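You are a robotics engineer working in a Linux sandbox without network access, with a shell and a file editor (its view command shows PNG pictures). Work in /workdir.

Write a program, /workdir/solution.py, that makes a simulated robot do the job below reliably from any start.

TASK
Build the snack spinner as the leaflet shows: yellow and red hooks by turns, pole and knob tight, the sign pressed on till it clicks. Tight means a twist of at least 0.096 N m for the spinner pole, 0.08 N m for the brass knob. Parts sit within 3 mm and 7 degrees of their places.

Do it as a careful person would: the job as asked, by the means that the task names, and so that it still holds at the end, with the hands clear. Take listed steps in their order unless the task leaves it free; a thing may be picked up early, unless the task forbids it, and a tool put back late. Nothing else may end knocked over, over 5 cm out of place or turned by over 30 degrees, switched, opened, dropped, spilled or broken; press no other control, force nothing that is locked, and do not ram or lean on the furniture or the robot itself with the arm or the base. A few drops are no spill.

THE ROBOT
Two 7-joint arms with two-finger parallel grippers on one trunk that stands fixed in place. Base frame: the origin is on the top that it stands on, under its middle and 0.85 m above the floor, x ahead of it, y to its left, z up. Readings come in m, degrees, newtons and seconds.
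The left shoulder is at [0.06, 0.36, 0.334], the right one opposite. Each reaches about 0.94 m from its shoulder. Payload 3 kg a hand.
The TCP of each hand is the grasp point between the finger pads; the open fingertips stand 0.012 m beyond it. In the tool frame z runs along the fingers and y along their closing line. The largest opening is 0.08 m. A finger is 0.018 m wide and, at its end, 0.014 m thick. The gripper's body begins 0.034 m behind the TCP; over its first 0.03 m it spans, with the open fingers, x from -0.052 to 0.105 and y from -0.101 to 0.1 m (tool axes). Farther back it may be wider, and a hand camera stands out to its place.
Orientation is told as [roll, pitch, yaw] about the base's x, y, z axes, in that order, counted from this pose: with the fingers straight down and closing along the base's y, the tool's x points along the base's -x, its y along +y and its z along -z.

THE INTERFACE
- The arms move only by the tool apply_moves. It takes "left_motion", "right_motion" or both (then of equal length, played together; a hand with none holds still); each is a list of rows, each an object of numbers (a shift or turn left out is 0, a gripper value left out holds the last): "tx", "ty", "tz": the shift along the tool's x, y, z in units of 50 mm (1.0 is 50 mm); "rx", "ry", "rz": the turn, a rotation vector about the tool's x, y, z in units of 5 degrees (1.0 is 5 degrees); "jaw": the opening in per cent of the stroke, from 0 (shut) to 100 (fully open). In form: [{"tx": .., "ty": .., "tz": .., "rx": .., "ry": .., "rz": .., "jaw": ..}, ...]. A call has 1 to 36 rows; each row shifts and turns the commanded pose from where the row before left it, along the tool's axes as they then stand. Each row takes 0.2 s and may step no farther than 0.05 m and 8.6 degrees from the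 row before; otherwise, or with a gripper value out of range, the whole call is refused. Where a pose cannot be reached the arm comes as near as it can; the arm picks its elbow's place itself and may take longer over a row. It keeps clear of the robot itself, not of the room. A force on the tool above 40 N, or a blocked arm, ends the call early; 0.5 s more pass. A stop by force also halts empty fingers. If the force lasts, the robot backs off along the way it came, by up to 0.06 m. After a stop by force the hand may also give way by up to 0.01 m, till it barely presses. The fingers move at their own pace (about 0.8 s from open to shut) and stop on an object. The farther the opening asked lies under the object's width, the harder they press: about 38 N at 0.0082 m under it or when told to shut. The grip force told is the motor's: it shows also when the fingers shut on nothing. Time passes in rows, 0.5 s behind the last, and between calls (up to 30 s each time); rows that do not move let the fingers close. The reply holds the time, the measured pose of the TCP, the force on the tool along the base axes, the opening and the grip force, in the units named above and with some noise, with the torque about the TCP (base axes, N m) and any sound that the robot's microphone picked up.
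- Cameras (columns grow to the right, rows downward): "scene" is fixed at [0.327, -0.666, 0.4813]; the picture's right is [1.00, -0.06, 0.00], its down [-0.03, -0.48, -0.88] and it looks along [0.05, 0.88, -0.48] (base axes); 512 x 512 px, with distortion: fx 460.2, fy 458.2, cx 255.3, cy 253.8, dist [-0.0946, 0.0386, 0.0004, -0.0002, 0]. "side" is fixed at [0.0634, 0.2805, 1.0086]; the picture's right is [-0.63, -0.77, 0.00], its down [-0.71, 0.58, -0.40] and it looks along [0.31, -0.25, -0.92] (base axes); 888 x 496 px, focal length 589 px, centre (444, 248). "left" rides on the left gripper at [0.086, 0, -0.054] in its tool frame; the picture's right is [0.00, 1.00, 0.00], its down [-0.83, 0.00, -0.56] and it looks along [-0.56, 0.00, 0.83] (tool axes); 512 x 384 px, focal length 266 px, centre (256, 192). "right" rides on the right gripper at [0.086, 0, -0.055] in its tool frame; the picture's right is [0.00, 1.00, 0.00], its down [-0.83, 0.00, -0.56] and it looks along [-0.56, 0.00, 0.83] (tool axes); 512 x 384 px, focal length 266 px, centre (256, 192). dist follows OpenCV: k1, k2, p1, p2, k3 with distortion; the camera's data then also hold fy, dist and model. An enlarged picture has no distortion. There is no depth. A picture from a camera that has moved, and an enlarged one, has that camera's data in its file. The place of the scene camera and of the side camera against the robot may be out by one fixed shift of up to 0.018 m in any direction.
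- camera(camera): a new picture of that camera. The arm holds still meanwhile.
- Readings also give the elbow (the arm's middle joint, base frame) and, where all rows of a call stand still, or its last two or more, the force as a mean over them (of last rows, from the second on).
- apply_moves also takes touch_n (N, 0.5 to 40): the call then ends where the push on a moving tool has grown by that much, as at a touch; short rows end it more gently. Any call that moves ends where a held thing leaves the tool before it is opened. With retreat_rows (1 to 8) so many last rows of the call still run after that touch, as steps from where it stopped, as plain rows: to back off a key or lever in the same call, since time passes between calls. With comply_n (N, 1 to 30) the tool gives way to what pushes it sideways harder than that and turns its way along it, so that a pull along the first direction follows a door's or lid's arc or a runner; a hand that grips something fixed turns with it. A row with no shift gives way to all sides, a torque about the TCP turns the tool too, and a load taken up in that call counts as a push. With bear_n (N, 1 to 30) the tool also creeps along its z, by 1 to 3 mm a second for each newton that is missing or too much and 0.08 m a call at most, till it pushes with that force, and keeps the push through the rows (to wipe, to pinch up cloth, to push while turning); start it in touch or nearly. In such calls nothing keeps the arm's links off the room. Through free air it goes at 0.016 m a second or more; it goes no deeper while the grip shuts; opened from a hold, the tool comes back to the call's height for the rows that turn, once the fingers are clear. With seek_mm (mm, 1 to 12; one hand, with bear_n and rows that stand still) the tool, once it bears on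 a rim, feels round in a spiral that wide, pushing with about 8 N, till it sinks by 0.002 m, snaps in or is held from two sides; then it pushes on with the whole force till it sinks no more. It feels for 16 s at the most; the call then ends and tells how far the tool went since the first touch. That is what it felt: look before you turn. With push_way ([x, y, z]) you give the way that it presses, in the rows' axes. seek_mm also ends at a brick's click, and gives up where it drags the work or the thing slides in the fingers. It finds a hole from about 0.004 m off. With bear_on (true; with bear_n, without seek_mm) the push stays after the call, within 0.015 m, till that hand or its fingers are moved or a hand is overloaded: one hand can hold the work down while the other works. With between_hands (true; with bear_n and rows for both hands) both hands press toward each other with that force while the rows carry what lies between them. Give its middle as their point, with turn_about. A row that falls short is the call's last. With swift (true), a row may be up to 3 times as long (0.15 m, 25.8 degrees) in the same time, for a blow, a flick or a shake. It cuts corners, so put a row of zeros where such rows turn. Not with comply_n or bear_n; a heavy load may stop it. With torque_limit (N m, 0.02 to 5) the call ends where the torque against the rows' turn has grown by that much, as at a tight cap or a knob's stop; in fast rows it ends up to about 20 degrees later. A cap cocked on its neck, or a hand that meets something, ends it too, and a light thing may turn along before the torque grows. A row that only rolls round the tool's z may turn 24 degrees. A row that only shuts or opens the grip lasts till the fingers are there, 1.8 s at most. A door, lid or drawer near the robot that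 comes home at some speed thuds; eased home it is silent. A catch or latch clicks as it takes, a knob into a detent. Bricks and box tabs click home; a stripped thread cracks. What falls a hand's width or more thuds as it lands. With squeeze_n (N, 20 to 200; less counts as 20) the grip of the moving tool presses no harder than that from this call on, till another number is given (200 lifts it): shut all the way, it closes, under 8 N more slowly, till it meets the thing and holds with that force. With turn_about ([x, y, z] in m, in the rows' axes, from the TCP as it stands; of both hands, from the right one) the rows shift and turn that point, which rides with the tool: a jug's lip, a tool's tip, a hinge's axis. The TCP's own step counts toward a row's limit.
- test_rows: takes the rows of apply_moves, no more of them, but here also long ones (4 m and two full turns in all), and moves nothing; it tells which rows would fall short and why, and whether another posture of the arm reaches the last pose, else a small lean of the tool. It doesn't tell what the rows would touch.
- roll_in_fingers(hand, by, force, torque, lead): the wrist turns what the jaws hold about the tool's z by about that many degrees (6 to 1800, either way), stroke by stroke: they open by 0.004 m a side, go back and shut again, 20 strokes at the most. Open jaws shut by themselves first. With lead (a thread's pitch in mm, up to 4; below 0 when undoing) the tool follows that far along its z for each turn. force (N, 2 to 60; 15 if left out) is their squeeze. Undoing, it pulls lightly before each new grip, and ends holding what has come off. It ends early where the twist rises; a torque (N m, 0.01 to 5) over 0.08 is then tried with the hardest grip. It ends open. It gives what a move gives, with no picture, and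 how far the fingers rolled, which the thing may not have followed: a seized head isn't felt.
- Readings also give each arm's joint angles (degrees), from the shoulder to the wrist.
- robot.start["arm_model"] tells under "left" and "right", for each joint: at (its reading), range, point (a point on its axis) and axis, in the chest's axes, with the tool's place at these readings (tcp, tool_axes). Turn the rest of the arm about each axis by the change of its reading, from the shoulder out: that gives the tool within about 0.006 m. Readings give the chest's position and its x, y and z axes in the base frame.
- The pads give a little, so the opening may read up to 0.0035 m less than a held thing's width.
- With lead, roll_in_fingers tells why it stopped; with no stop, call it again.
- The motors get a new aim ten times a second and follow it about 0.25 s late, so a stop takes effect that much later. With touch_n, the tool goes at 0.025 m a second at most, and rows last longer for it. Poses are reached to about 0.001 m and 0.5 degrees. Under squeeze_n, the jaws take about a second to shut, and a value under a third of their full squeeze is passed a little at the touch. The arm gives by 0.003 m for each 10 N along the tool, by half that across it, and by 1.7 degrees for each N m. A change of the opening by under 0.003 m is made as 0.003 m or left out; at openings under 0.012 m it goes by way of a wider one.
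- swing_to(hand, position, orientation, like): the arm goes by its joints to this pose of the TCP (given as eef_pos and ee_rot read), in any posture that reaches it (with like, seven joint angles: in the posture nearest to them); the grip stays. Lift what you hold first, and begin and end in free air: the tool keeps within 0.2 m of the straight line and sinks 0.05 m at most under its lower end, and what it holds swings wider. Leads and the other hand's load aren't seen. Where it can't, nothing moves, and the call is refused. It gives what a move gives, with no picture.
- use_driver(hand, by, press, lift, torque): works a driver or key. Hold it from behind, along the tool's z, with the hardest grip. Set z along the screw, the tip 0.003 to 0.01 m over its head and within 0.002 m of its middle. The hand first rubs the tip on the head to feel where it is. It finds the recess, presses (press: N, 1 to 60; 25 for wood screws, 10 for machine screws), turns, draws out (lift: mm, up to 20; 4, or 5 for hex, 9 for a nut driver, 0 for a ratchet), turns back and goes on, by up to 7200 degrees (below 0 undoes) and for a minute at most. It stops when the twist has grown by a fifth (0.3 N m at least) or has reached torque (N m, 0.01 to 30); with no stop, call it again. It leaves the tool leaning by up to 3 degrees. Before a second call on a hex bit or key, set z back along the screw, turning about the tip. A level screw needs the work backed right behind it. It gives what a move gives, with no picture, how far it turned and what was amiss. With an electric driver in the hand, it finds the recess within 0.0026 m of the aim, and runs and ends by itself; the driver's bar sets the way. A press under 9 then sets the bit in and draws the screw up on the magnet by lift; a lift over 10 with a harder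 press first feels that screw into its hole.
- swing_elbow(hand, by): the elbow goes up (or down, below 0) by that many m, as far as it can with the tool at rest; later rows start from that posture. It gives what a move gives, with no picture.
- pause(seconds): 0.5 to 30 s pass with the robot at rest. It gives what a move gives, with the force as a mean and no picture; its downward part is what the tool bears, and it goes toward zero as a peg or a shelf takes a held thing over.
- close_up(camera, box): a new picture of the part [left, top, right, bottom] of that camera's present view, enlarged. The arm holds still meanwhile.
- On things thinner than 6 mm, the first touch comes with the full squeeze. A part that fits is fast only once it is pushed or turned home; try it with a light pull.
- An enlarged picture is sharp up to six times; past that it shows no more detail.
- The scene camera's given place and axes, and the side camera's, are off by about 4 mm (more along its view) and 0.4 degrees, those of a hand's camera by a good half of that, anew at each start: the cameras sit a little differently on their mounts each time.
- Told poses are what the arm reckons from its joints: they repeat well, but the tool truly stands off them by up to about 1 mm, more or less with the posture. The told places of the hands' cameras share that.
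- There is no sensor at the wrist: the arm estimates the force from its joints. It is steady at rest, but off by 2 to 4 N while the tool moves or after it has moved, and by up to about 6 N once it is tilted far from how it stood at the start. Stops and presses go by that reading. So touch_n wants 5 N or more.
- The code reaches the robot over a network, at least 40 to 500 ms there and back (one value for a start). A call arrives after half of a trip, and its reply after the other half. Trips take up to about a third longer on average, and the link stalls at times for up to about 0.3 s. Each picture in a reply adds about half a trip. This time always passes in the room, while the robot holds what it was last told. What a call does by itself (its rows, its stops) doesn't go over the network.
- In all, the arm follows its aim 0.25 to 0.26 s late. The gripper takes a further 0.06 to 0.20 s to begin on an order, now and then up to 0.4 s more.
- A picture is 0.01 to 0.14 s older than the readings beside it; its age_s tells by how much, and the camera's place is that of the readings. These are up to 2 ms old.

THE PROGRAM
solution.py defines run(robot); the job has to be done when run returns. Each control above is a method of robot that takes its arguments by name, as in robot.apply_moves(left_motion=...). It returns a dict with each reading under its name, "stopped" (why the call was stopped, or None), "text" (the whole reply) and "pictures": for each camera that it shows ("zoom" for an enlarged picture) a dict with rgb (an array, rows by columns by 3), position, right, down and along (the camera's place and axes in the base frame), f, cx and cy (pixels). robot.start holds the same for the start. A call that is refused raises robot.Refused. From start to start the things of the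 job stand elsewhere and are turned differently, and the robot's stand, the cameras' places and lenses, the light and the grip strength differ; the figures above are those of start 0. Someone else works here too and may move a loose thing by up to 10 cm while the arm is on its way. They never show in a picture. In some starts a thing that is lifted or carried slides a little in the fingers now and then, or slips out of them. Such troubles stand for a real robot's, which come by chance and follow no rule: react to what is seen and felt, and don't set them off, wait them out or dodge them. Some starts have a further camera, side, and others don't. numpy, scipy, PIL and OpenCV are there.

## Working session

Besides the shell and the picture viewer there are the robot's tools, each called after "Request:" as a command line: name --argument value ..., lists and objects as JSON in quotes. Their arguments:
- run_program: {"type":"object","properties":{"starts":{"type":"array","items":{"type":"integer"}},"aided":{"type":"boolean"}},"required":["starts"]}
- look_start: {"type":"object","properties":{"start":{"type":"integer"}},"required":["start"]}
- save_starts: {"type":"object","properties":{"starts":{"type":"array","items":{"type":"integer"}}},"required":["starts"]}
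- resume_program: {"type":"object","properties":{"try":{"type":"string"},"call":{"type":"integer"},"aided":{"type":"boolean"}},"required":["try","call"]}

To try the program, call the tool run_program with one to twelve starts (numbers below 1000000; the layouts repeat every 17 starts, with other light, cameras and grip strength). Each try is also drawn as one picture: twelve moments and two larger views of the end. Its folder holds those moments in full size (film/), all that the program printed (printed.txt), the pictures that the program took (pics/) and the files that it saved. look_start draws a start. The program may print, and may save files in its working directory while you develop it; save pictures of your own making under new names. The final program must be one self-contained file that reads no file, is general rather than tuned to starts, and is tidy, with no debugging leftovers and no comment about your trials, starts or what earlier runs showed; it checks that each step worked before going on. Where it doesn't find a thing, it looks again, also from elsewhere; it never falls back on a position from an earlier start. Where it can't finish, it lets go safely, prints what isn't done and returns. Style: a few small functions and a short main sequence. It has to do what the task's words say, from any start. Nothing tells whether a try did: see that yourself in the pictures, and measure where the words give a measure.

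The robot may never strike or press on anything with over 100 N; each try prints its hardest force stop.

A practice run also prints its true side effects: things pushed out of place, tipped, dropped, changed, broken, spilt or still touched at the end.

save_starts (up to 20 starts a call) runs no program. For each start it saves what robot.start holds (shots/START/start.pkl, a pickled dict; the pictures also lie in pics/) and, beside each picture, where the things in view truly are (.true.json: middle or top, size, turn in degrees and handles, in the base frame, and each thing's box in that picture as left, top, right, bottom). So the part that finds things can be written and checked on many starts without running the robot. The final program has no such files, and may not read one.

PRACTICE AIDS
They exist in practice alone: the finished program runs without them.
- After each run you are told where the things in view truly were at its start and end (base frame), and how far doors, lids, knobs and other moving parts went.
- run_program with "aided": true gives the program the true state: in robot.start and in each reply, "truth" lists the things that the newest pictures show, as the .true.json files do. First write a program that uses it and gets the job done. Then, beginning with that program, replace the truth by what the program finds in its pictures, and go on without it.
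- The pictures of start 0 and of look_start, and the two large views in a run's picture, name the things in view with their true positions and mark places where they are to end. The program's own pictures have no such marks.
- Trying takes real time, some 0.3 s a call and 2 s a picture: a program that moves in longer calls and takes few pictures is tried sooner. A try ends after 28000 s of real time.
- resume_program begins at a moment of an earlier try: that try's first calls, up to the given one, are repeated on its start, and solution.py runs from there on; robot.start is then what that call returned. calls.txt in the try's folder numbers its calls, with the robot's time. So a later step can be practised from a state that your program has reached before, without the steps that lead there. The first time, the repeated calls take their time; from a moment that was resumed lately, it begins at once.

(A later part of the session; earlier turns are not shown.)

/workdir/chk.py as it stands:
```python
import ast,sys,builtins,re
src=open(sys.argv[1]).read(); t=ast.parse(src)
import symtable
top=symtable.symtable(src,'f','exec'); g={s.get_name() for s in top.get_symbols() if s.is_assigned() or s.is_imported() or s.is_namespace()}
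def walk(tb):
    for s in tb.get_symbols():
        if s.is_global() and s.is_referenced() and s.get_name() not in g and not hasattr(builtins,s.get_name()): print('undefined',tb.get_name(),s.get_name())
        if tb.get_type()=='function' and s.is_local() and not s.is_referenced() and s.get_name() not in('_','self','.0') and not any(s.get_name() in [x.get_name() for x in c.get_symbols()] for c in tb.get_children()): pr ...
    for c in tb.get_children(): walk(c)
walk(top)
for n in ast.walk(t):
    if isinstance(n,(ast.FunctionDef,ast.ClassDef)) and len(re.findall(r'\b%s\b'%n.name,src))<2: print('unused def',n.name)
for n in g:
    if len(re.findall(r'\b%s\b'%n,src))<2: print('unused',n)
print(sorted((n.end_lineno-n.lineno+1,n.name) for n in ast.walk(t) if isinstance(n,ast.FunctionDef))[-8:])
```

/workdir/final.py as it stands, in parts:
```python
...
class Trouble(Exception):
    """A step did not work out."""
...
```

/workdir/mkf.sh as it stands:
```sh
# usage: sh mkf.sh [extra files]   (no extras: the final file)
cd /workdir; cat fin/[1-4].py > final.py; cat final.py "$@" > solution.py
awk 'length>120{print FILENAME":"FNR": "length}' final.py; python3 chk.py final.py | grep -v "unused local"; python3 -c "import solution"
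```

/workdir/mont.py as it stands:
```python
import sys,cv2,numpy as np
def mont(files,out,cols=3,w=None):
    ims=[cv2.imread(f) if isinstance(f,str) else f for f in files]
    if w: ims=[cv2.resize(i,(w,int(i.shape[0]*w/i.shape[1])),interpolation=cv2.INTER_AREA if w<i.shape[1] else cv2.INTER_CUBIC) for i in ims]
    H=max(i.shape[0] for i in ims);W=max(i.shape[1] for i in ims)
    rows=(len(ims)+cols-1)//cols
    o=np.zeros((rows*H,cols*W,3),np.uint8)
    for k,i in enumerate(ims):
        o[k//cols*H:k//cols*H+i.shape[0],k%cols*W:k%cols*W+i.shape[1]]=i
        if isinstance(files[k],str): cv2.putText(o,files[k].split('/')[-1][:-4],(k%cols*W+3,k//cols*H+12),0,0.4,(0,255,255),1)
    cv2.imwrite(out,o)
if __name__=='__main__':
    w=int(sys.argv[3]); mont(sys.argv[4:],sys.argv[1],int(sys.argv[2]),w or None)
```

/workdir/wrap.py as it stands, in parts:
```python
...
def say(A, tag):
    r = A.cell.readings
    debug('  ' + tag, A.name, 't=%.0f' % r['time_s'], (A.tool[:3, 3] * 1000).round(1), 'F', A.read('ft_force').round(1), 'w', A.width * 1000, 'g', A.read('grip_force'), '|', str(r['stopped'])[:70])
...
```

```bash
cd /workdir && cat > e15.py <<'E'

FORCED = {}
@wrap
def _line_up(old, cell, arm, seats, then):
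    part = arm.held
    if part not in cell.hooks or part is cell.hooks[1] or part is cell.hooks[4]:
        FORCED[part] = FORCED.get(part, 0) + 1
        if FORCED[part] <= 3 and not part.dropped: raise Trouble('forced')
    return old(cell, arm, seats, then)
@wrap
def _set_down(old, cell, arm):
    old(cell, arm); say(arm, 'set down')
E
sh mkf.sh wrap.py e15.py
```

```text
[(18, 'take'), (19, 'scan'), (20, 'fit'), (20, 'line_up'), (21, '__init__'), (21, 'postures'), (22, 'hand_over'), (25, 'route')]
```

Request:
run_program --starts '[132,113]'

```text
start 132: the program ran to its end; ended at 2876 s after 1314 calls; force stops 0; side effects: none; picture: runs/072_start132/film.png
truly, at the start (base frame, m): spinner foot middle [0.354, 0.152, 0.018], turned 176.0 degrees; bearing ring middle [0.484, -0.209, 0.004], turned 55.0 degrees; spinner hub middle [0.377, -0.067, 0.021], turned 171.0 degrees; yellow hook middle [0.245, 0.354, 0.023], turned -90.0 degrees; yellow hook middle [0.285, 0.354, 0.023], turned -90.0 degrees; red hook middle [0.325, 0.354, 0.023], turned -90.0 degrees; red hook middle [0.365, 0.354, 0.023], turned -90.0 degrees; yellow hook middle [0.405, 0.354, 0.023], turned -90.0 degrees; red hook middle [0.445, 0.354, 0.023], turned -90.0 degrees; spinner pole middle [0.375, -0.185, 0.106], turned -90.0 degrees; brass knob middle [0.155, -0.126, 0.013], turned -2.0 degrees; snack sign middle [0.435, -0.14, 0.042], turned -90.0 degrees; spinner leaflet middle [0.626, 0.029, 0.133], turned -91.0 degrees; hook board middle [0.345, 0.35, 0.011], turned -90.0 degrees; right curtain middle [0.176, 0.723, 0.359], slid to 0.6446 (shut 0.0, open 0.806); crown cap middle [0.49, -0.343, 0.273], turned -52.0 degrees
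truly, at the end (base frame, m): spinner foot middle [0.354, 0.152, 0.018], turned 176.0 degrees; spinner hub middle [0.353, 0.152, 0.191], turned -86.0 degrees; yellow hook middle [0.349, 0.222, 0.202], turned 94.0 degrees; yellow hook middle [0.237, 0.063, 0.004], turned -15.0 degrees; red hook middle [0.354, 0.363, 0.023], turned -94.0 degrees; red hook middle [0.394, 0.36, 0.023], turned -94.0 degrees; yellow hook middle [0.416, 0.121, 0.202], turned -27.0 degrees; red hook middle [0.482, 0.355, 0.023], turned -86.0 degrees; spinner pole middle [0.354, 0.152, 0.118], turned -107.0 degrees; brass knob middle [0.354, 0.152, 0.224], turned 126.0 degrees; snack sign middle [0.435, -0.14, 0.042], turned -90.0 degrees; crown cap middle [0.392, -0.351, 0.273], turned -76.0 degrees; crown cap middle [0.49, -0.343, 0.273], turned -52.0 degrees; crown cap middle [0.513, -0.463, 0.273], turned -112.0 degrees
truly, parts that move: right curtain slides from 0 (shut) to 806 (open) mm: 644.6 at the start, 644.6 to 644.6 on the way, 644.6 at the end; ring pull turns from 0 (shut) to 85 (open) degrees: -0 at the start, -0 to -0 on the way, -0 at the end
Trouble at the spinner pole: forced.
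Trouble at the spinner pole: forced.
Trouble at the spinner pole: forced.
Trouble at the spinner pole: the spinner pole slipped out of the fingers.
Trouble at the bearing ring: forced.
Trouble at the bearing ring: forced.
Trouble at the bearing ring: forced.
Trouble at the bearing ring: the bearing ring is not where it was.
Trouble at the hub: forced.
Trouble at the hub: forced.
Trouble at the hub: forced.
Trouble at the brass knob: forced.
Trouble at the brass knob: forced.
Trouble at the brass knob: forced.
Trouble at the yellow hook: forced.
Trouble at the yellow hook: forced.
Trouble at the yellow hook: forced.
Trouble at the yellow hook: the yellow hook is not where it was.
Trouble at the yellow hook: the fingers missed the yellow hook.
Trouble at the yellow hook: the yellow hook is not where it was.
Trouble at the yellow hook: the fingers missed the yellow hook.
Trouble at the yellow hook: the fingers missed the yellow hook.
Trouble at the yellow hook: the fingers missed the yellow hook.
Stopped: the yellow hook could not be fitted. Not done: yellow hook, red hook, red hook, red hook, sign.

start 113: the program ran to its end; ended at 1793 s after 947 calls; force stops 0; side effects: none; picture: runs/072_start113/film.png
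truly, at the start (base frame, m): spinner foot middle [0.282, 0.115, 0.018], turned -160.0 degrees; bearing ring middle [0.293, -0.111, 0.014], turned -5.0 degrees; spinner hub middle [0.351, -0.097, 0.021], turned -95.0 degrees; yellow hook middle [0.254, 0.357, 0.023], turned -94.0 degrees; yellow hook middle [0.294, 0.354, 0.023], turned -94.0 degrees; red hook middle [0.334, 0.352, 0.023], turned -94.0 degrees; red hook middle [0.374, 0.349, 0.023], turned -94.0 degrees; yellow hook middle [0.414, 0.346, 0.023], turned -94.0 degrees; red hook middle [0.454, 0.343, 0.023], turned -94.0 degrees; spinner pole middle [0.375, -0.169, 0.106], turned -95.0 degrees; brass knob middle [0.281, -0.056, 0.023], turned -76.0 degrees; snack sign middle [0.439, -0.13, 0.042], turned -95.0 degrees; spinner leaflet middle [0.607, 0.059, 0.133], turned -89.0 degrees; hook board middle [0.354, 0.346, 0.011], turned -94.0 degrees; right curtain middle [0.176, 0.723, 0.359], slid to 0.6446 (shut 0.0, open 0.806); bean packet middle [0.18, 0.59, 0.06], turned -90.0 degrees
truly, at the end (base frame, m): spinner foot middle [0.283, 0.115, 0.018], turned -161.0 degrees; bearing ring middle [0.283, 0.115, 0.176], turned -31.0 degrees; spinner hub middle [0.283, 0.115, 0.191], turned -85.0 degrees; yellow hook middle [0.415, 0.101, 0.004], turned -87.0 degrees; yellow hook middle [0.327, 0.367, 0.023], turned -98.0 degrees; red hook middle [0.366, 0.361, 0.023], turned -98.0 degrees; red hook middle [0.406, 0.356, 0.023], turned -98.0 degrees; yellow hook middle [0.445, 0.35, 0.023], turned -98.0 degrees; red hook middle [0.491, 0.343, 0.023], turned -92.0 degrees; spinner pole middle [0.283, 0.115, 0.118], turned 39.0 degrees; brass knob middle [0.283, 0.115, 0.224], turned -6.0 degrees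; snack sign middle [0.439, -0.13, 0.042], turned -95.0 degrees; crown cap middle [0.392, -0.351, 0.273], turned -76.0 degrees; crown cap middle [0.49, -0.343, 0.273], turned -52.0 degrees; crown cap middle [0.513, -0.463, 0.273], turned -112.0 degrees
truly, parts that move: right curtain slides from 0 (shut) to 806 (open) mm: 644.6 at the start, 644.6 to 644.6 on the way, 644.6 at the end; ring pull turns from 0 (shut) to 85 (open) degrees: -0 at the start, -0 to -0 on the way, -0 at the end; ring pull turns from 0 (shut) to 85 (open) degrees: -0 at the start, -0 to -0 on the way, -0 at the end; ring pull turns from 0 (shut) to 85 (open) degrees: -0 at the start, -0 to -0 on the way, -0 at the end
Trouble at the spinner pole: forced.
Trouble at the spinner pole: forced.
Trouble at the spinner pole: forced.
Trouble at the bearing ring: forced.
Trouble at the bearing ring: forced.
Trouble at the bearing ring: forced.
Trouble at the hub: forced.
Trouble at the hub: forced.
Trouble at the hub: forced.
Trouble at the brass knob: forced.
Trouble at the brass knob: forced.
Trouble at the brass knob: forced.
Trouble at the yellow hook: the yellow hook slipped out of the fingers.
Trouble at the yellow hook: no hand can take the yellow hook.
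Trouble at the yellow hook: no hand can take the yellow hook.
Trouble at the yellow hook: no hand can take the yellow hook.
Trouble at the yellow hook: no hand can take the yellow hook.
Trouble at the yellow hook: no hand can take the yellow hook.
Stopped: the yellow hook could not be fitted. Not done: yellow hook, yellow hook, yellow hook, red hook, red hook, red hook, sign.
```

```bash
cd /workdir; awk '/checkpoint 0/{p=1} /checkpoint 2/{p=0} p' runs/072_start132/log.txt | grep -v seen | cut -c1-150 | head -40;  awk '/checkpoint 5/{p=1} p' runs/072_start132/log.txt | grep -v "seen [rs]" | cut -c1-150 | head -90
```

```text
== checkpoint 0 spinner pole t 79.3
grip spinner pole right [  37.  -24.   -9.  161.   -6.   43. -192.] t 131.7
  locate spinner pole [0.47 0.46] [ 375.16 -185.76    9.99] [ 1.61  0.5  -0.01] [-0.1 -0.  -0. ] k13
  locate spinner pole [0.51 0.49] [ 375.24 -185.9     9.78] [ 0.08 -0.14 -0.24] [ 0.1 -0.1 -0. ] k14
!! Trouble at the spinner pole: forced.
!! Trouble at the spinner pole: forced.
!! Trouble at the spinner pole: forced.
  set down right t=168 [200.2  50.2 216.3] F [ 1.4 -0.6 -1.3] w 23.7 g 0.0 | None
grip spinner pole right [ 37. -12.  34. 148.  10.  42.  63.] t 314.2
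  locate spinner pole [0.44 0.36] [199.91  51.37   2.66] [-5.17  5.65 -5.4 ] [ 0.1 -0.3 -0. ] k27
grip spinner pole right [ 73.  -9.  -2. 148.  -1.  41.  72.] t 323.6
  locate spinner pole [0.5  0.49] [200.47  51.48  -0.06] [-0.15  0.08 -0.06] [ 0.  -0.1 -0. ] k28
  locate spinner pole [0.51 0.5 ] [200.49  51.26  -0.13] [ 0.04 -0.22 -0.16] [-0.  0.  0.] k29
  event swing_to [] right t=343 [254.8  42.6 224.6] F [ 0.6 -0.5 -1.6] w 0.0 g 23.4 | stopped (right hand): the held thing left the tool; the commande
!! Trouble at the spinner pole: the spinner pole slipped out of the fingers.
grip spinner pole right [ 16. -14.  52. 146.  16.  44.  55.] t 553.1
  locate spinner pole [0.37 0.38] [230.74  41.3    7.49] [-1.44 -2.82 -0.03] [ 0.  -0.1  0. ] k43
  locate spinner pole [0.43 0.33] [226.99  41.02   0.58] [-3.76 -0.27 -6.9 ] [-0.1  2.1 -0. ] k44
  held spinner pole 0.42 [-2.5   0.03  3.73] [-0.1 -1.1 -0. ] k46
  locate spinner [0.63] [353.13 150.86   0.19] [0.07 0.04 0.19] [ 0. -0. -0.] k48
  held spinner pole 0.5 [-0.06  0.09 -0.26] [-0.1 -0.1 -0. ] k50
  locate spinner [0.66] [353.12 150.84   0.35] [-0.01 -0.02  0.16] [ 0. -0.  0.] k52
  down -3.6 right t=609 [353.7 151.1 191.8] F [3.  7.6 0.9] w 9.9 g 29.8 | None
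  locate spinner [0.87] [353.51 150.49  -0.05] [ 0.39 -0.35 -0.4 ] [-0. -0.  0.] k56
  locate spinner pole [0.57] [353.54 150.47  21.43] [ 0.02 -0.02 -0.52] [-0.3  0.1 -0. ] k58
  twists [0.14 0.14 0.16 0.19 0.2 ]
== checkpoint 1 bearing ring t 773.1
grip bearing ring right [ 74.  25. -42. 150.  34.   5.  33.] t 787.4
  locate bearing ring [0.55 0.56] [ 484.09 -209.95    0.06] [2.58 0.42 0.06] [-0.  0.  0.] k60
  locate bearing ring [0.55 0.53] [ 484.22 -209.87   -0.05] [ 0.08  0.12 -0.05] [ 0. -0. -0.] k61
!! Trouble at the bearing ring: forced.
!! Trouble at the bearing ring: forced.
!! Trouble at the bearing ring: forced.
  set down right t=824 [200.2  49.9  71.4] F [ 0.1 -0.9 -1.6] w 38.7 g 0.0 | None
grip bearing ring left [ 17.  14.  39. 154.  28.  37.  31.] t 920.5
  locate bearing ring [0.08 0.05] [202.44  45.33   0.18] [ 3.57 -1.39  0.18] [ 0.  -2.3 -0. ] k73
!! Trouble at the bearing ring: the bearing ring is not where it was.
grip bearing ring right [ 55.  30.  17. 119.   5.  59.  23.] t 1023.4
  locate bearing ring [0.67 0.66] [177.01 109.45   0.03] [-0.18  1.64  0.03] [-0.  0. -0.] k84
  locate bearing ring [0.69 0.69] [177.05 109.38   0.04] [ 0.03 -0.08  0.03] [-0.  0. -0.] k85
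== checkpoint 5 yellow hook t 2063.1
grip yellow hook left [  73.   31.  -80.  156. -134.  -22.   37.] t 2096.5
  locate yellow hook [0.58] [319.06 416.26  21.  ] [-1.5   1.67 -0.  ] [ 0.  -0.   0.1] k188
  locate yellow hook [0.6] [319.26 415.99  21.03] [0.25 0.22 0.03] [-0.  -0.  -0.1] k189
  weigh 1.8
!! Trouble at the yellow hook: forced.
!! Trouble at the yellow hook: forced.
!! Trouble at the yellow hook: forced.
  set down left t=2148 [200.2  50.2  87.7] F [-0.8 -1.9 -2.5] w 20.8 g 0.0 | None
  seen yellow hook 0.65 [433. 357.  22.] k192
  seen yellow hook 0.32 [234.  58.  11.] k193
  seen yellow hook 0.44 [249.  44.  22.] k197
grip yellow hook left [  1.   5.  -6. 158. -45.  20. -56.] t 2309.4
  locate yellow hook [0.55] [438.64 408.16  21.01] [-1.07  1.62  0.01] [-0.  -0.   0.1] k198
  locate yellow hook [0.6] [438.72 408.21  21.04] [-0.07  0.07  0.03] [ 0.  -0.  -0.1] k199
  weigh 2.9
  held yellow hook 0.76 [0.08 0.05 0.23] [0.  0.8 0.2] k201
  locate spinner [0.59] [352.85 151.02  -0.41] [-1.15  1.31 -0.24] [0.2 0.2 0.1] k203
  held yellow hook 0.72 [-0.13 -0.28 -0.3 ] [ 0.1  0.4 -0.2] k205
  locate spinner [0.62] [352.61 151.43   0.25] [-0.32  0.36  0.66] [0.1 0.1 0.1] k207
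  down -0.2 left t=2382 [387.5 135.4 218.4] F [ 1.8 -2.6  0.8] w 7.0 g 30.0 | None
  locate spinner [0.57] [352.14 151.8   -0.01] [-0.53  0.28 -0.27] [-0.   0.  -0.8] k211
  locate yellow hook [0.67] [370.1  142.94 200.97] [ 0.07 -0.08 -0.93] [ 0.   0.1 -0.1] k213
== checkpoint 6 yellow hook t 2385.8
grip yellow hook right [ 36.  14.  29. 146.  16.  28.  54.] t 2416.6
  locate yellow hook [0.19] [197.36  49.23  21.97] [-1.03  2.26 -0.  ] [-0.  -0.  -0.7] k215
!! Trouble at the yellow hook: the yellow hook is not where it was.
  seen yellow hook 0.37 [239.  60.  23.] k217
grip yellow hook right [ 42.  14.  25. 143.  12.  32.  47.] t 2508.0
  locate yellow hook [0.32] [187.83  49.88  22.23] [-1.1  -2.23  0.01] [ 0.   0.  -9.6] k221
grip yellow hook right [ 35.  14.  32. 146.  13.  29.  55.] t 2512.9
  locate yellow hook [0.27] [187.85  50.19  22.23] [0.01 0.32 0.01] [-0.   0.   0.9] k222
  locate yellow hook [0.28] [187.39  50.11  22.18] [-0.46 -0.08 -0.05] [-0.  -0.1  0.3] k223
!! Trouble at the yellow hook: the fingers missed the yellow hook.
grip yellow hook right [ 35.  14.  32. 146.  13.  29.  54.] t 2538.5
  locate yellow hook [0.2] [187.61  50.43  22.19] [ 0.23  0.31 -0.  ] [ 0.   0.  -0.2] k225
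!! Trouble at the yellow hook: the yellow hook is not where it was.
  seen yellow hook 0.45 [235.  57.  23.] k230
grip yellow hook right [ 44.  14.  25. 145.  22.  26.  63.] t 2797.4
  locate yellow hook [0.25] [188.33  68.67  22.42] [ 1.92 -0.7   0.06] [ 0.  -0.1  0.4] k231
  locate yellow hook [0.26] [187.4   69.08  22.43] [-1.    0.16  0.01] [-0.   0.  -0.4] k232
!! Trouble at the yellow hook: the fingers missed the yellow hook.
grip yellow hook right [ 43.  14.  25. 145.  22.  26.  63.] t 2822.5
  locate yellow hook [0.26] [188.51  68.85  22.47] [1.13 0.07 0.04] [ 0.  -0.   0.3] k234
  locate yellow hook [0.26] [188.37  68.46  22.48] [-0.03 -0.42  0.02] [ 0.   0.  -0.3] k235
!! Trouble at the yellow hook: the fingers missed the yellow hook.
grip yellow hook right [ 43.  14.  25. 145.  22.  26.  63.] t 2849.8
  locate yellow hook [0.24] [188.54  68.47  22.51] [0.16 0.06 0.02] [ 0.  -0.   0.3] k237
  locate yellow hook [0.27] [188.6   68.56  22.53] [0.03 0.11 0.02] [ 0.   0.  -0.3] k238
!! Trouble at the yellow hook: the fingers missed the yellow hook.
!! Stopped: the yellow hook could not be fitted. Not done: yellow hook, red hook, red hook, red hook, sign.
```

```bash
cd /workdir && awk '/checkpoint 4/{p=1} p' runs/072_start113/log.txt | cut -c1-170 | head -40; ls runs/072_start113/film
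```

```text
== checkpoint 4 yellow hook t 1551.5
guide hook board turn 0.0 x 38.0
grip red hook left [  4.   7.  -6. 157.   2.  16. -98.] t 1568.0
  locate red hook [0.53] [457.4  394.96  21.08] [-1.86  1.2   0.08] [ 0.  -0.1 -0.5] k137
  locate red hook [0.55] [457.46 395.03  21.1 ] [-0.12  0.05  0.09] [-0. -0. -0.] k138
  seen yellow hook 0.53 [286. 373.  22.] k140
  seen yellow hook 0.51 [326. 367.  22.] k141
  seen yellow hook 0.66 [445. 349.  22.] k142
  seen red hook 0.58 [366. 361.  22.] k143
  seen red hook 0.63 [405. 355.  22.] k144
  seen red hook 0.33 [406. 355.  23.] k145
  seen red hook 0.64 [492. 343.  22.] k146
grip yellow hook left [ 37.  10. -20. 161. 136. -17. -38.] t 1658.4
  locate yellow hook [0.57] [294.51 422.53  21.01] [0.61 0.64 0.01] [ 0.  -0.   0.3] k147
  locate yellow hook [0.56] [294.96 422.5   20.98] [-0.03  0.45 -0.02] [ 0.  -0.  -0.3] k148
  weigh 0.5
  event swing_to ['thud'] left t=1688 [458.3  88.3 319.9] F [ 1.2  1.4 -0.8] w 0.0 g 23.4 | stopped (left hand): the held thing left the tool; the commanded pose 
!! Trouble at the yellow hook: the yellow hook slipped out of the fingers.
  seen sign 0.8 [ 441. -130.   37.] k150
  seen yellow hook 0.55 [326. 367.  22.] k151
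  seen yellow hook 0.65 [444. 349.  22.] k152
  seen yellow hook 0.56 [411. 103.  10.] k153
  seen red hook 0.59 [365. 361.  22.] k154
  seen red hook 0.64 [405. 355.  23.] k155
  seen red hook 0.61 [492. 343.  22.] k156
!! Trouble at the yellow hook: no hand can take the yellow hook.
!! Trouble at the yellow hook: no hand can take the yellow hook.
!! Trouble at the yellow hook: no hand can take the yellow hook.
!! Trouble at the yellow hook: no hand can take the yellow hook.
!! Trouble at the yellow hook: no hand can take the yellow hook.
!! Stopped: the yellow hook could not be fitted. Not done: yellow hook, yellow hook, yellow hook, red hook, red hook, red hook, sign.
00_0s.png
01_37s.png
02_95s.png
03_138s.png
04_278s.png
05_415s.png
06_631s.png
07_869s.png
08_1069s.png
09_1251s.png
10_1538s.png
11_1793s.png
```

```bash
cd /workdir/runs/072_start132 && ls -la --time-style=full-iso k000.jpg k238.jpg ../072_start113/k000.jpg ../072_start113/k156.jpg; python3 ../../mont.py /tmp/m.jpg 4 480 k193.jpg k194.jpg k197.jpg k215.jpg k217.jpg k221.jpg k223.jpg k230.jpg k231.jpg k232.jpg ../072_start113/k153.jpg ../072_start113/film/11_1793s.png
```

```text
-rw-r--r-- 1 agent agent 51858 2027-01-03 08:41:08.064566142 +0000 ../072_start113/k000.jpg
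-rw-r--r-- 1 agent agent 41570 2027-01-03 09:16:26.534844714 +0000 ../072_start113/k156.jpg
-rw-r--r-- 1 agent agent 55548 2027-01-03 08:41:09.131201565 +0000 k000.jpg
-rw-r--r-- 1 agent agent 50594 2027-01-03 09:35:46.533537699 +0000 k238.jpg
```

View /tmp/m.jpg

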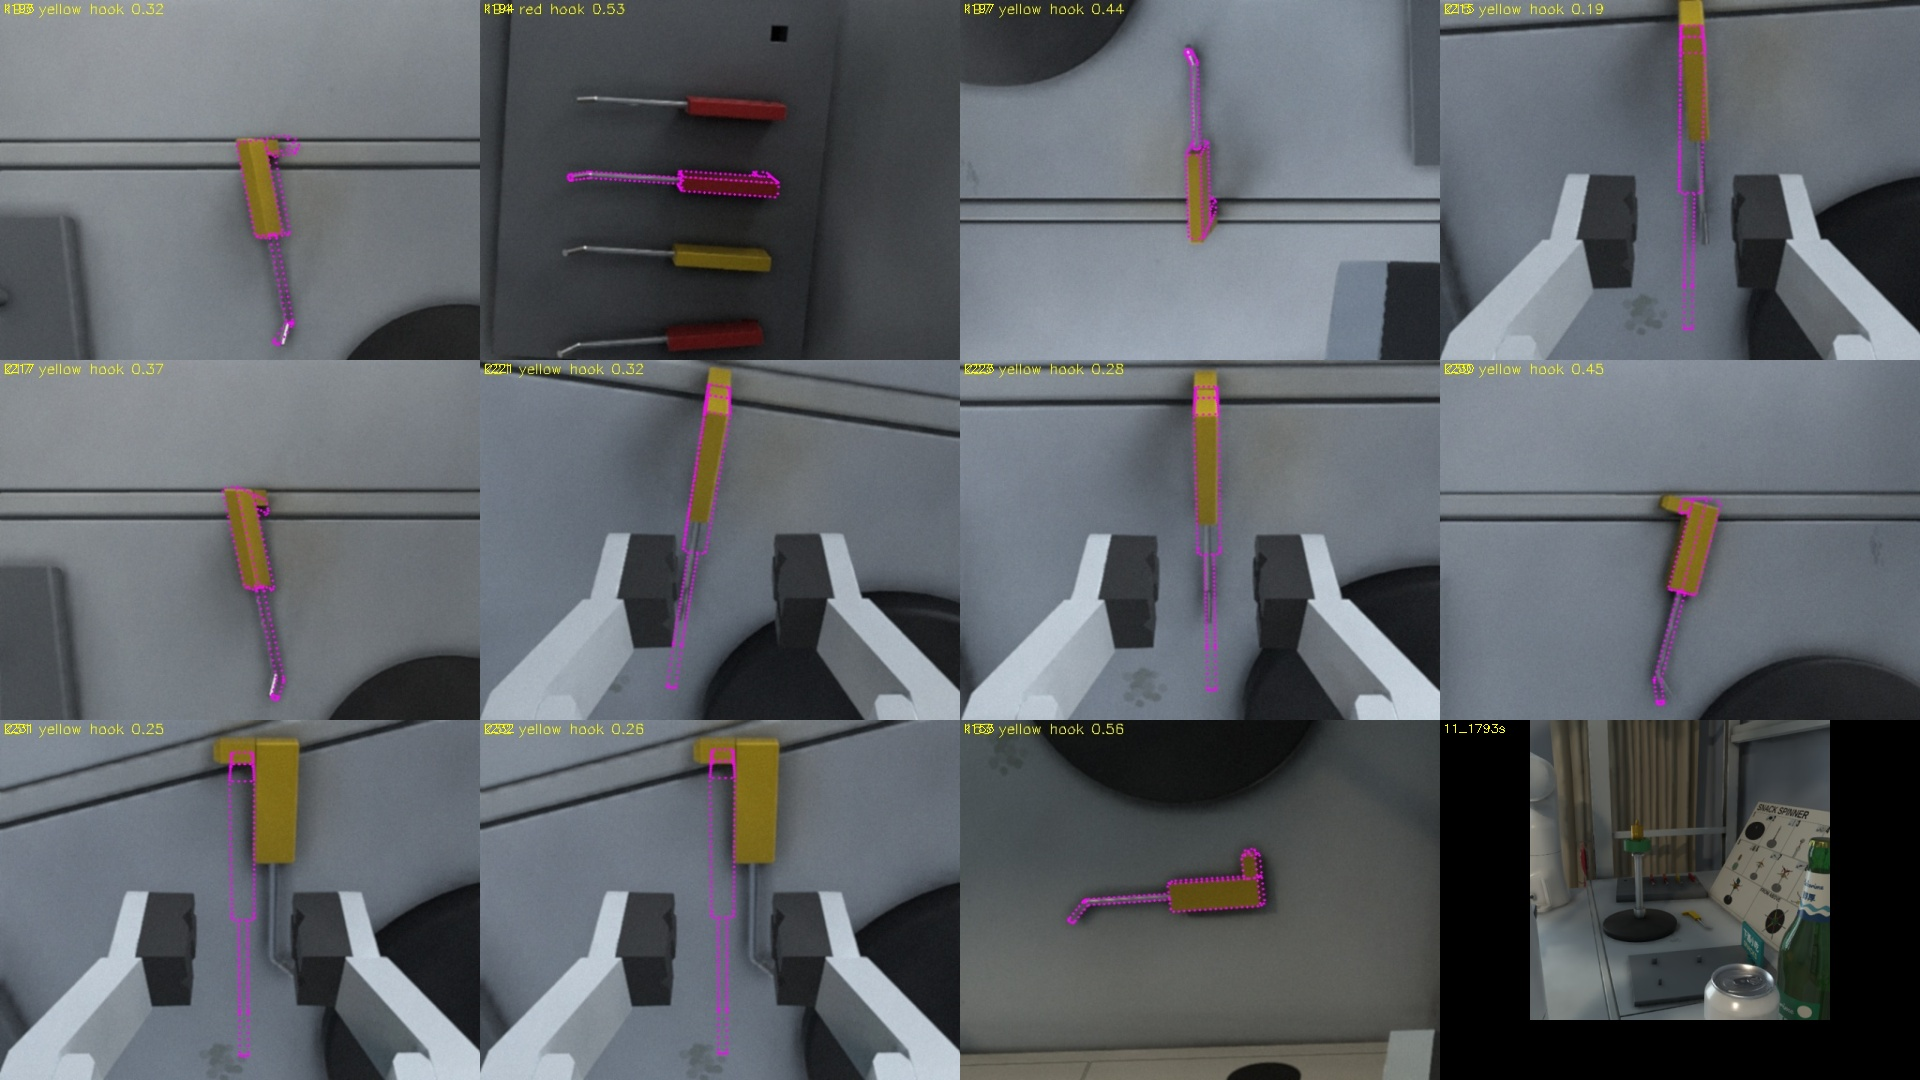

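```bash
cd /workdir && nproc; for d in runs/0[5-7]*_start*; do if [ -f $d/printed.txt ] && grep -q "slipped" $d/printed.txt; then echo "$d $(grep -o 'the [a-z ]* slipped' $d/printed.txt | tr '\n' ';') => $(tail -1 $d/printed.txt | cut -c1-70)"; fi; done | head -50; echo; for r in 05{0..9} 06{0..9} 07{0..2}; do echo -n "$r:$(ls -d runs/${r}_* 2>/dev/null | wc -l) "; done; cat h.py | head -50; cat h3.py | head -40
```

```text
2
runs/054_start66 the yellow hook slipped; => FAILED gave up at the yellow hook
runs/059_start55 the red hook slipped; => DONE
runs/063_start75 the hub slipped; => FAILED gave up at the yellow hook
runs/064_start70 the spinner pole slipped;the bearing ring slipped;the hub slipped;the brass knob slipped; => FAILED gave up at the brass knob
runs/065_start70 the yellow hook slipped;the sign slipped;the hub slipped;the spinner pole slipped; => the spinner pole slipped out of the fingers
runs/066_start78 the brass knob slipped; => DONE
runs/067_start82 the spinner pole slipped; => DONE
runs/067_start86 the hub slipped; => DONE
runs/067_start90 the hub slipped; => DONE
runs/068_start102 the hub slipped; => The spinner is built.
runs/071_start118 the sign slipped; => The spinner is built.
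runs/071_start137 the sign slipped; => The spinner is built.
runs/072_start113 the yellow hook slipped; => Stopped: the yellow hook could not be fitted. Not done: yellow hook, y
runs/072_start132 the spinner pole slipped; => Stopped: the yellow hook could not be fitted. Not done: yellow hook, r

050:1 051:1 052:1 053:8 054:6 055:1 056:2 057:3 058:1 059:5 060:1 061:1 062:1 063:6 064:1 065:1 066:6 067:11 068:3 069:10 070:3 071:10 072:2 import final, pickle, glob, time, sys
from final import *
np.set_printoptions(suppress=True,linewidth=200,precision=3)
RUNS={int(d.split('start')[1])%17:d for d in glob.glob('/workdir/runs/06[67]_*')}
def load(layout,step,edge=0.008):
    st=pickle.load(open(f'{RUNS[layout]}/ck{step}.pkl','rb'))
    class S: start=dict(st['readings'],pictures=dict(left=None,right=None))
    c=Cell(S); ps=c.parts+[c.leaflet]
    for p,(b,T) in zip(ps,st['poses']): p.base,p.place=None if b is None else ps[b],T
    c.room=list(st['extra']['room']); c.unseen=[]
    at,h,_=c.room[0]; c.edge=at[1,3]+h[1]+edge; c.room[0]=box((0.2,1),(-1,c.edge),(0,0.28))
    return c
def job(c,step):
    return [(c.pole,seats_at(26.5)),(c.ring,seats_at(172)),(c.hub,seats_at(180)),(c.knob,seats_at(210))][step] if step<4 else (c.sign,seats_at(233.5,heading(c.hub.place[:3,X])+np.arange(0,360,60)))
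from h import *
rng=np.random.default_rng(1)
for L,step in eval(sys.argv[1]):
    out=[]
    for k in range(int(sys.argv[2])):
        c=load(L,step,0.008+rng.normal(0,0.003)); p,s=job(c,step)
        p.pose=shift(*rng.normal(0,0.0015,2))@p.pose
        D=shift(*rng.normal(0,0.0015,2))@c.sign.pose@turn(Z,rng.normal(0,1))@inv(c.sign.pose)
        c.sign.pose=D@c.sign.pose; c.part_board.pose=shift(*(D@c.part_board.pose)[:2,3])@turn(Z,heading((D@c.part_board.pose)[:3,0]))
        a=least_cost(grip_options(c,p,p.holds,s)); t=time.time()
        out.append('%.1f'%a if a<50 else '-/%.1f(%.0fs)'%(least_cost(grip_options(c,p,varied(p,p.holds),s,(),BARELY_OPEN)),time.time()-t))
    print(L,p.name,*out,flush=True)
```

```bash
cd /workdir && for d in runs/059_start55 runs/063_start75 runs/066_start78 runs/067_start82 runs/067_start86 runs/067_start90 runs/068_start102 runs/071_start118 runs/071_start137; do echo "--- $d"; f=$d/log.txt; [ -f $f ] || f=$d/printed.txt; grep -B3 -A0 "slipped" $f | cut -c1-170 | head -5; n=$(grep -o 'the [a-z ]* slipped' $f | head -1 | sed 's/the //;s/ slipped//'); grep -A40 "slipped" $f | grep "locate $n" | head -1 | cut -c1-150; done
```

```text
--- runs/059_start55
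  locate red hook [0.4] [484.02 389.58  21.02] [-0.02  0.    0.01] [-0.  -0.   0.1]
  shut t=1141 [478.7 407.4  37.2] F [-0.6  2.4  2.8] w 6.6 g 38.5 | None | 
  square [ 0.87  0.08 -3.62]
!! red hook: the red hook slipped out of the fingers
  locate red hook [0.51] [498.91 347.13  20.98] [ 0.36  0.55 -0.02] [-0.  -0.  -1.2]
--- runs/063_start75
  shut t=367 [ 323.4 -117.5   29.2] F [ 0.8 -0.3  0.5] w 56.8 g 39.0 | None | 
  lift hub right 0.5 -1.8 -1.5 [-0.09 -0.08  0.01] [-0.09 -0.18 -0.02]
!! hub: the right arm was stopped on its way: stopped (right hand): the held thing left the tool; the commanded pose is now the measured one
!! hub: the hub slipped out of the fingers
  locate hub [0.53 0.52] [360.58  91.89   0.52] [ 0.57 -0.13  0.52] [ 0.1 -0.   0.1]
--- runs/066_start78
  locate brass knob [0.75] [ 290.96 -208.66   23.49] [-0.91 -2.41  1.73] [-0.1  1.2  0. ]
  locate brass knob [0.71] [ 291.11 -208.59   23.66] [-1.05  0.13 -0.73] [-0.1  0.1 -0. ]
  shut t=418 [ 283.9 -224.5   28.6] F [ 0.2 -2.   1.3] w 25.0 g 32.2 | None | head pan, tilt: [3.5, 61.8]
!! brass knob: the brass knob slipped out of the fingers
  locate brass knob [0.76] [ 294.45 -210.16   23.08] [-0.49 -0.33  1.08] [ 0.1 -0.4  0. ]
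--- runs/067_start82
  locate spinner pole [0.61 0.6 ] [ 364.62 -228.63    9.61] [-0.04 -0.12 -0.42] [ 0.1  0.  -0. ]
  shut t=88 [ 364.6 -228.   174.7] F [-0.7  1.   1.3] w 9.6 g 34.8 | None | 
  lift spinner pole right -3.2
!! spinner pole: the spinner pole slipped out of the fingers
  locate spinner pole [0.6  0.59] [ 364.72 -228.79    9.95] [ 1.28 -0.83 -0.05] [-0.  -0.2  0. ]
--- runs/067_start86
  locate hub [0.84 0.84] [352.85  -7.18   9.75] [ 0.66 -0.19 -0.25] [0.  0.2 0.2]
  locate hub [0.8 0.8] [352.74  -7.06   9.98] [ 0.28  0.06 -0.11] [ 0.1 -0.1  0. ]
  shut t=349 [351.3  -7.8  27.4] F [-2.5 -1.8  0.7] w 56.9 g 32.9 | None | 
!! hub: the hub slipped out of the fingers
  locate hub [0.83 0.82] [353.39  -7.31   9.81] [ 0.66 -0.45 -0.19] [0.1 0.1 0.1]
--- runs/067_start90
  locate hub [0.81 0.22] [326.74 -98.37   8.8 ] [-0.3   1.21 -0.41] [ 0.1 -0.1  0.1]
  locate hub [0.76 0.17] [326.97 -98.47   9.19] [-0.24 -0.11  0.24] [-0.2  0.1 -0.1]
  shut t=346 [327.  -93.3  24.4] F [ 2.6 -0.5  2.4] w 57.4 g 29.6 | None | head pan, tilt: [9.8, 61.5]
!! hub: the hub slipped out of the fingers
  locate hub [0.82 0.2 ] [332.22 -96.11   8.41] [-0.19  1.13 -0.21] [-0.  -0.1  0. ]
--- runs/068_start102
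  locate hub [0.76 0.18] [374.68 -50.38   7.83] [ 0.38  0.6  -0.42] [-0.2 -0.1 -0.1] k47
  locate hub [0.75 0.17] [374.83 -50.41   7.99] [ 0.21 -0.15 -0.22] [-0.1  0.1 -0.1] k48
  event swing_to [] right t=456 [433.8 -35.6 114.5] F [-0.8  2.   0.8] w 12.4 g 0.1 | stopped (right hand): the held thing left the tool; the commanded pose
!! Trouble at the hub: the hub slipped out of the fingers.
  locate hub [0.74 0.23] [407.94 -27.06   4.78] [-1.44 -1.35  4.78] [-9.   4.5  0.3] k59
--- runs/071_start118
  locate sign [0.55 0.51] [ 420.91 -158.78    9.96] [-0.17  2.18 -0.04] [0.1 0.  0.6] k208
  locate sign [0.65 0.59] [ 420.89 -159.18    9.9 ] [-0.37  0.03 -0.11] [ 0.  -0.1 -0.4] k209
  event swing_to ['thud'] right t=1494 [424.1 -29.7 228.2] F [ 2.1 -1.9  0.3] w 0.0 g 28.1 | stopped (right hand): the held thing left the tool; the commanded pose
!! Trouble at the sign: the sign slipped out of the fingers.
  locate sign [0.63] [431.12 -11.21   7.82] [-0.76 -1.62 -0.53] [-0.5  0.1 -0. ] k212
--- runs/071_start137
  locate sign [0.62 0.53] [442.72 -35.13   8.21] [ 1.27  1.29 -1.79] [-0.2  0.8  0. ] k201
  locate sign [0.66 0.59] [442.59 -35.71   9.88] [ 0.43  0.1  -0.22] [-0.  -0.7  0.2] k202
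  event apply_moves [] right t=1544 [441.8 -35.3 114.2] F [-0.3 -0.9 -0.3] w 0.0 g 31.2 | stopped in row 3 (right hand): the held thing left the tool; the comma
!! Trouble at the sign: the sign slipped out of the fingers.
  locate sign [0.56 0.51] [442.4  -35.77   9.96] [ 0.31  1.16 -0.04] [ 0.   0.  -0.1] k205
```

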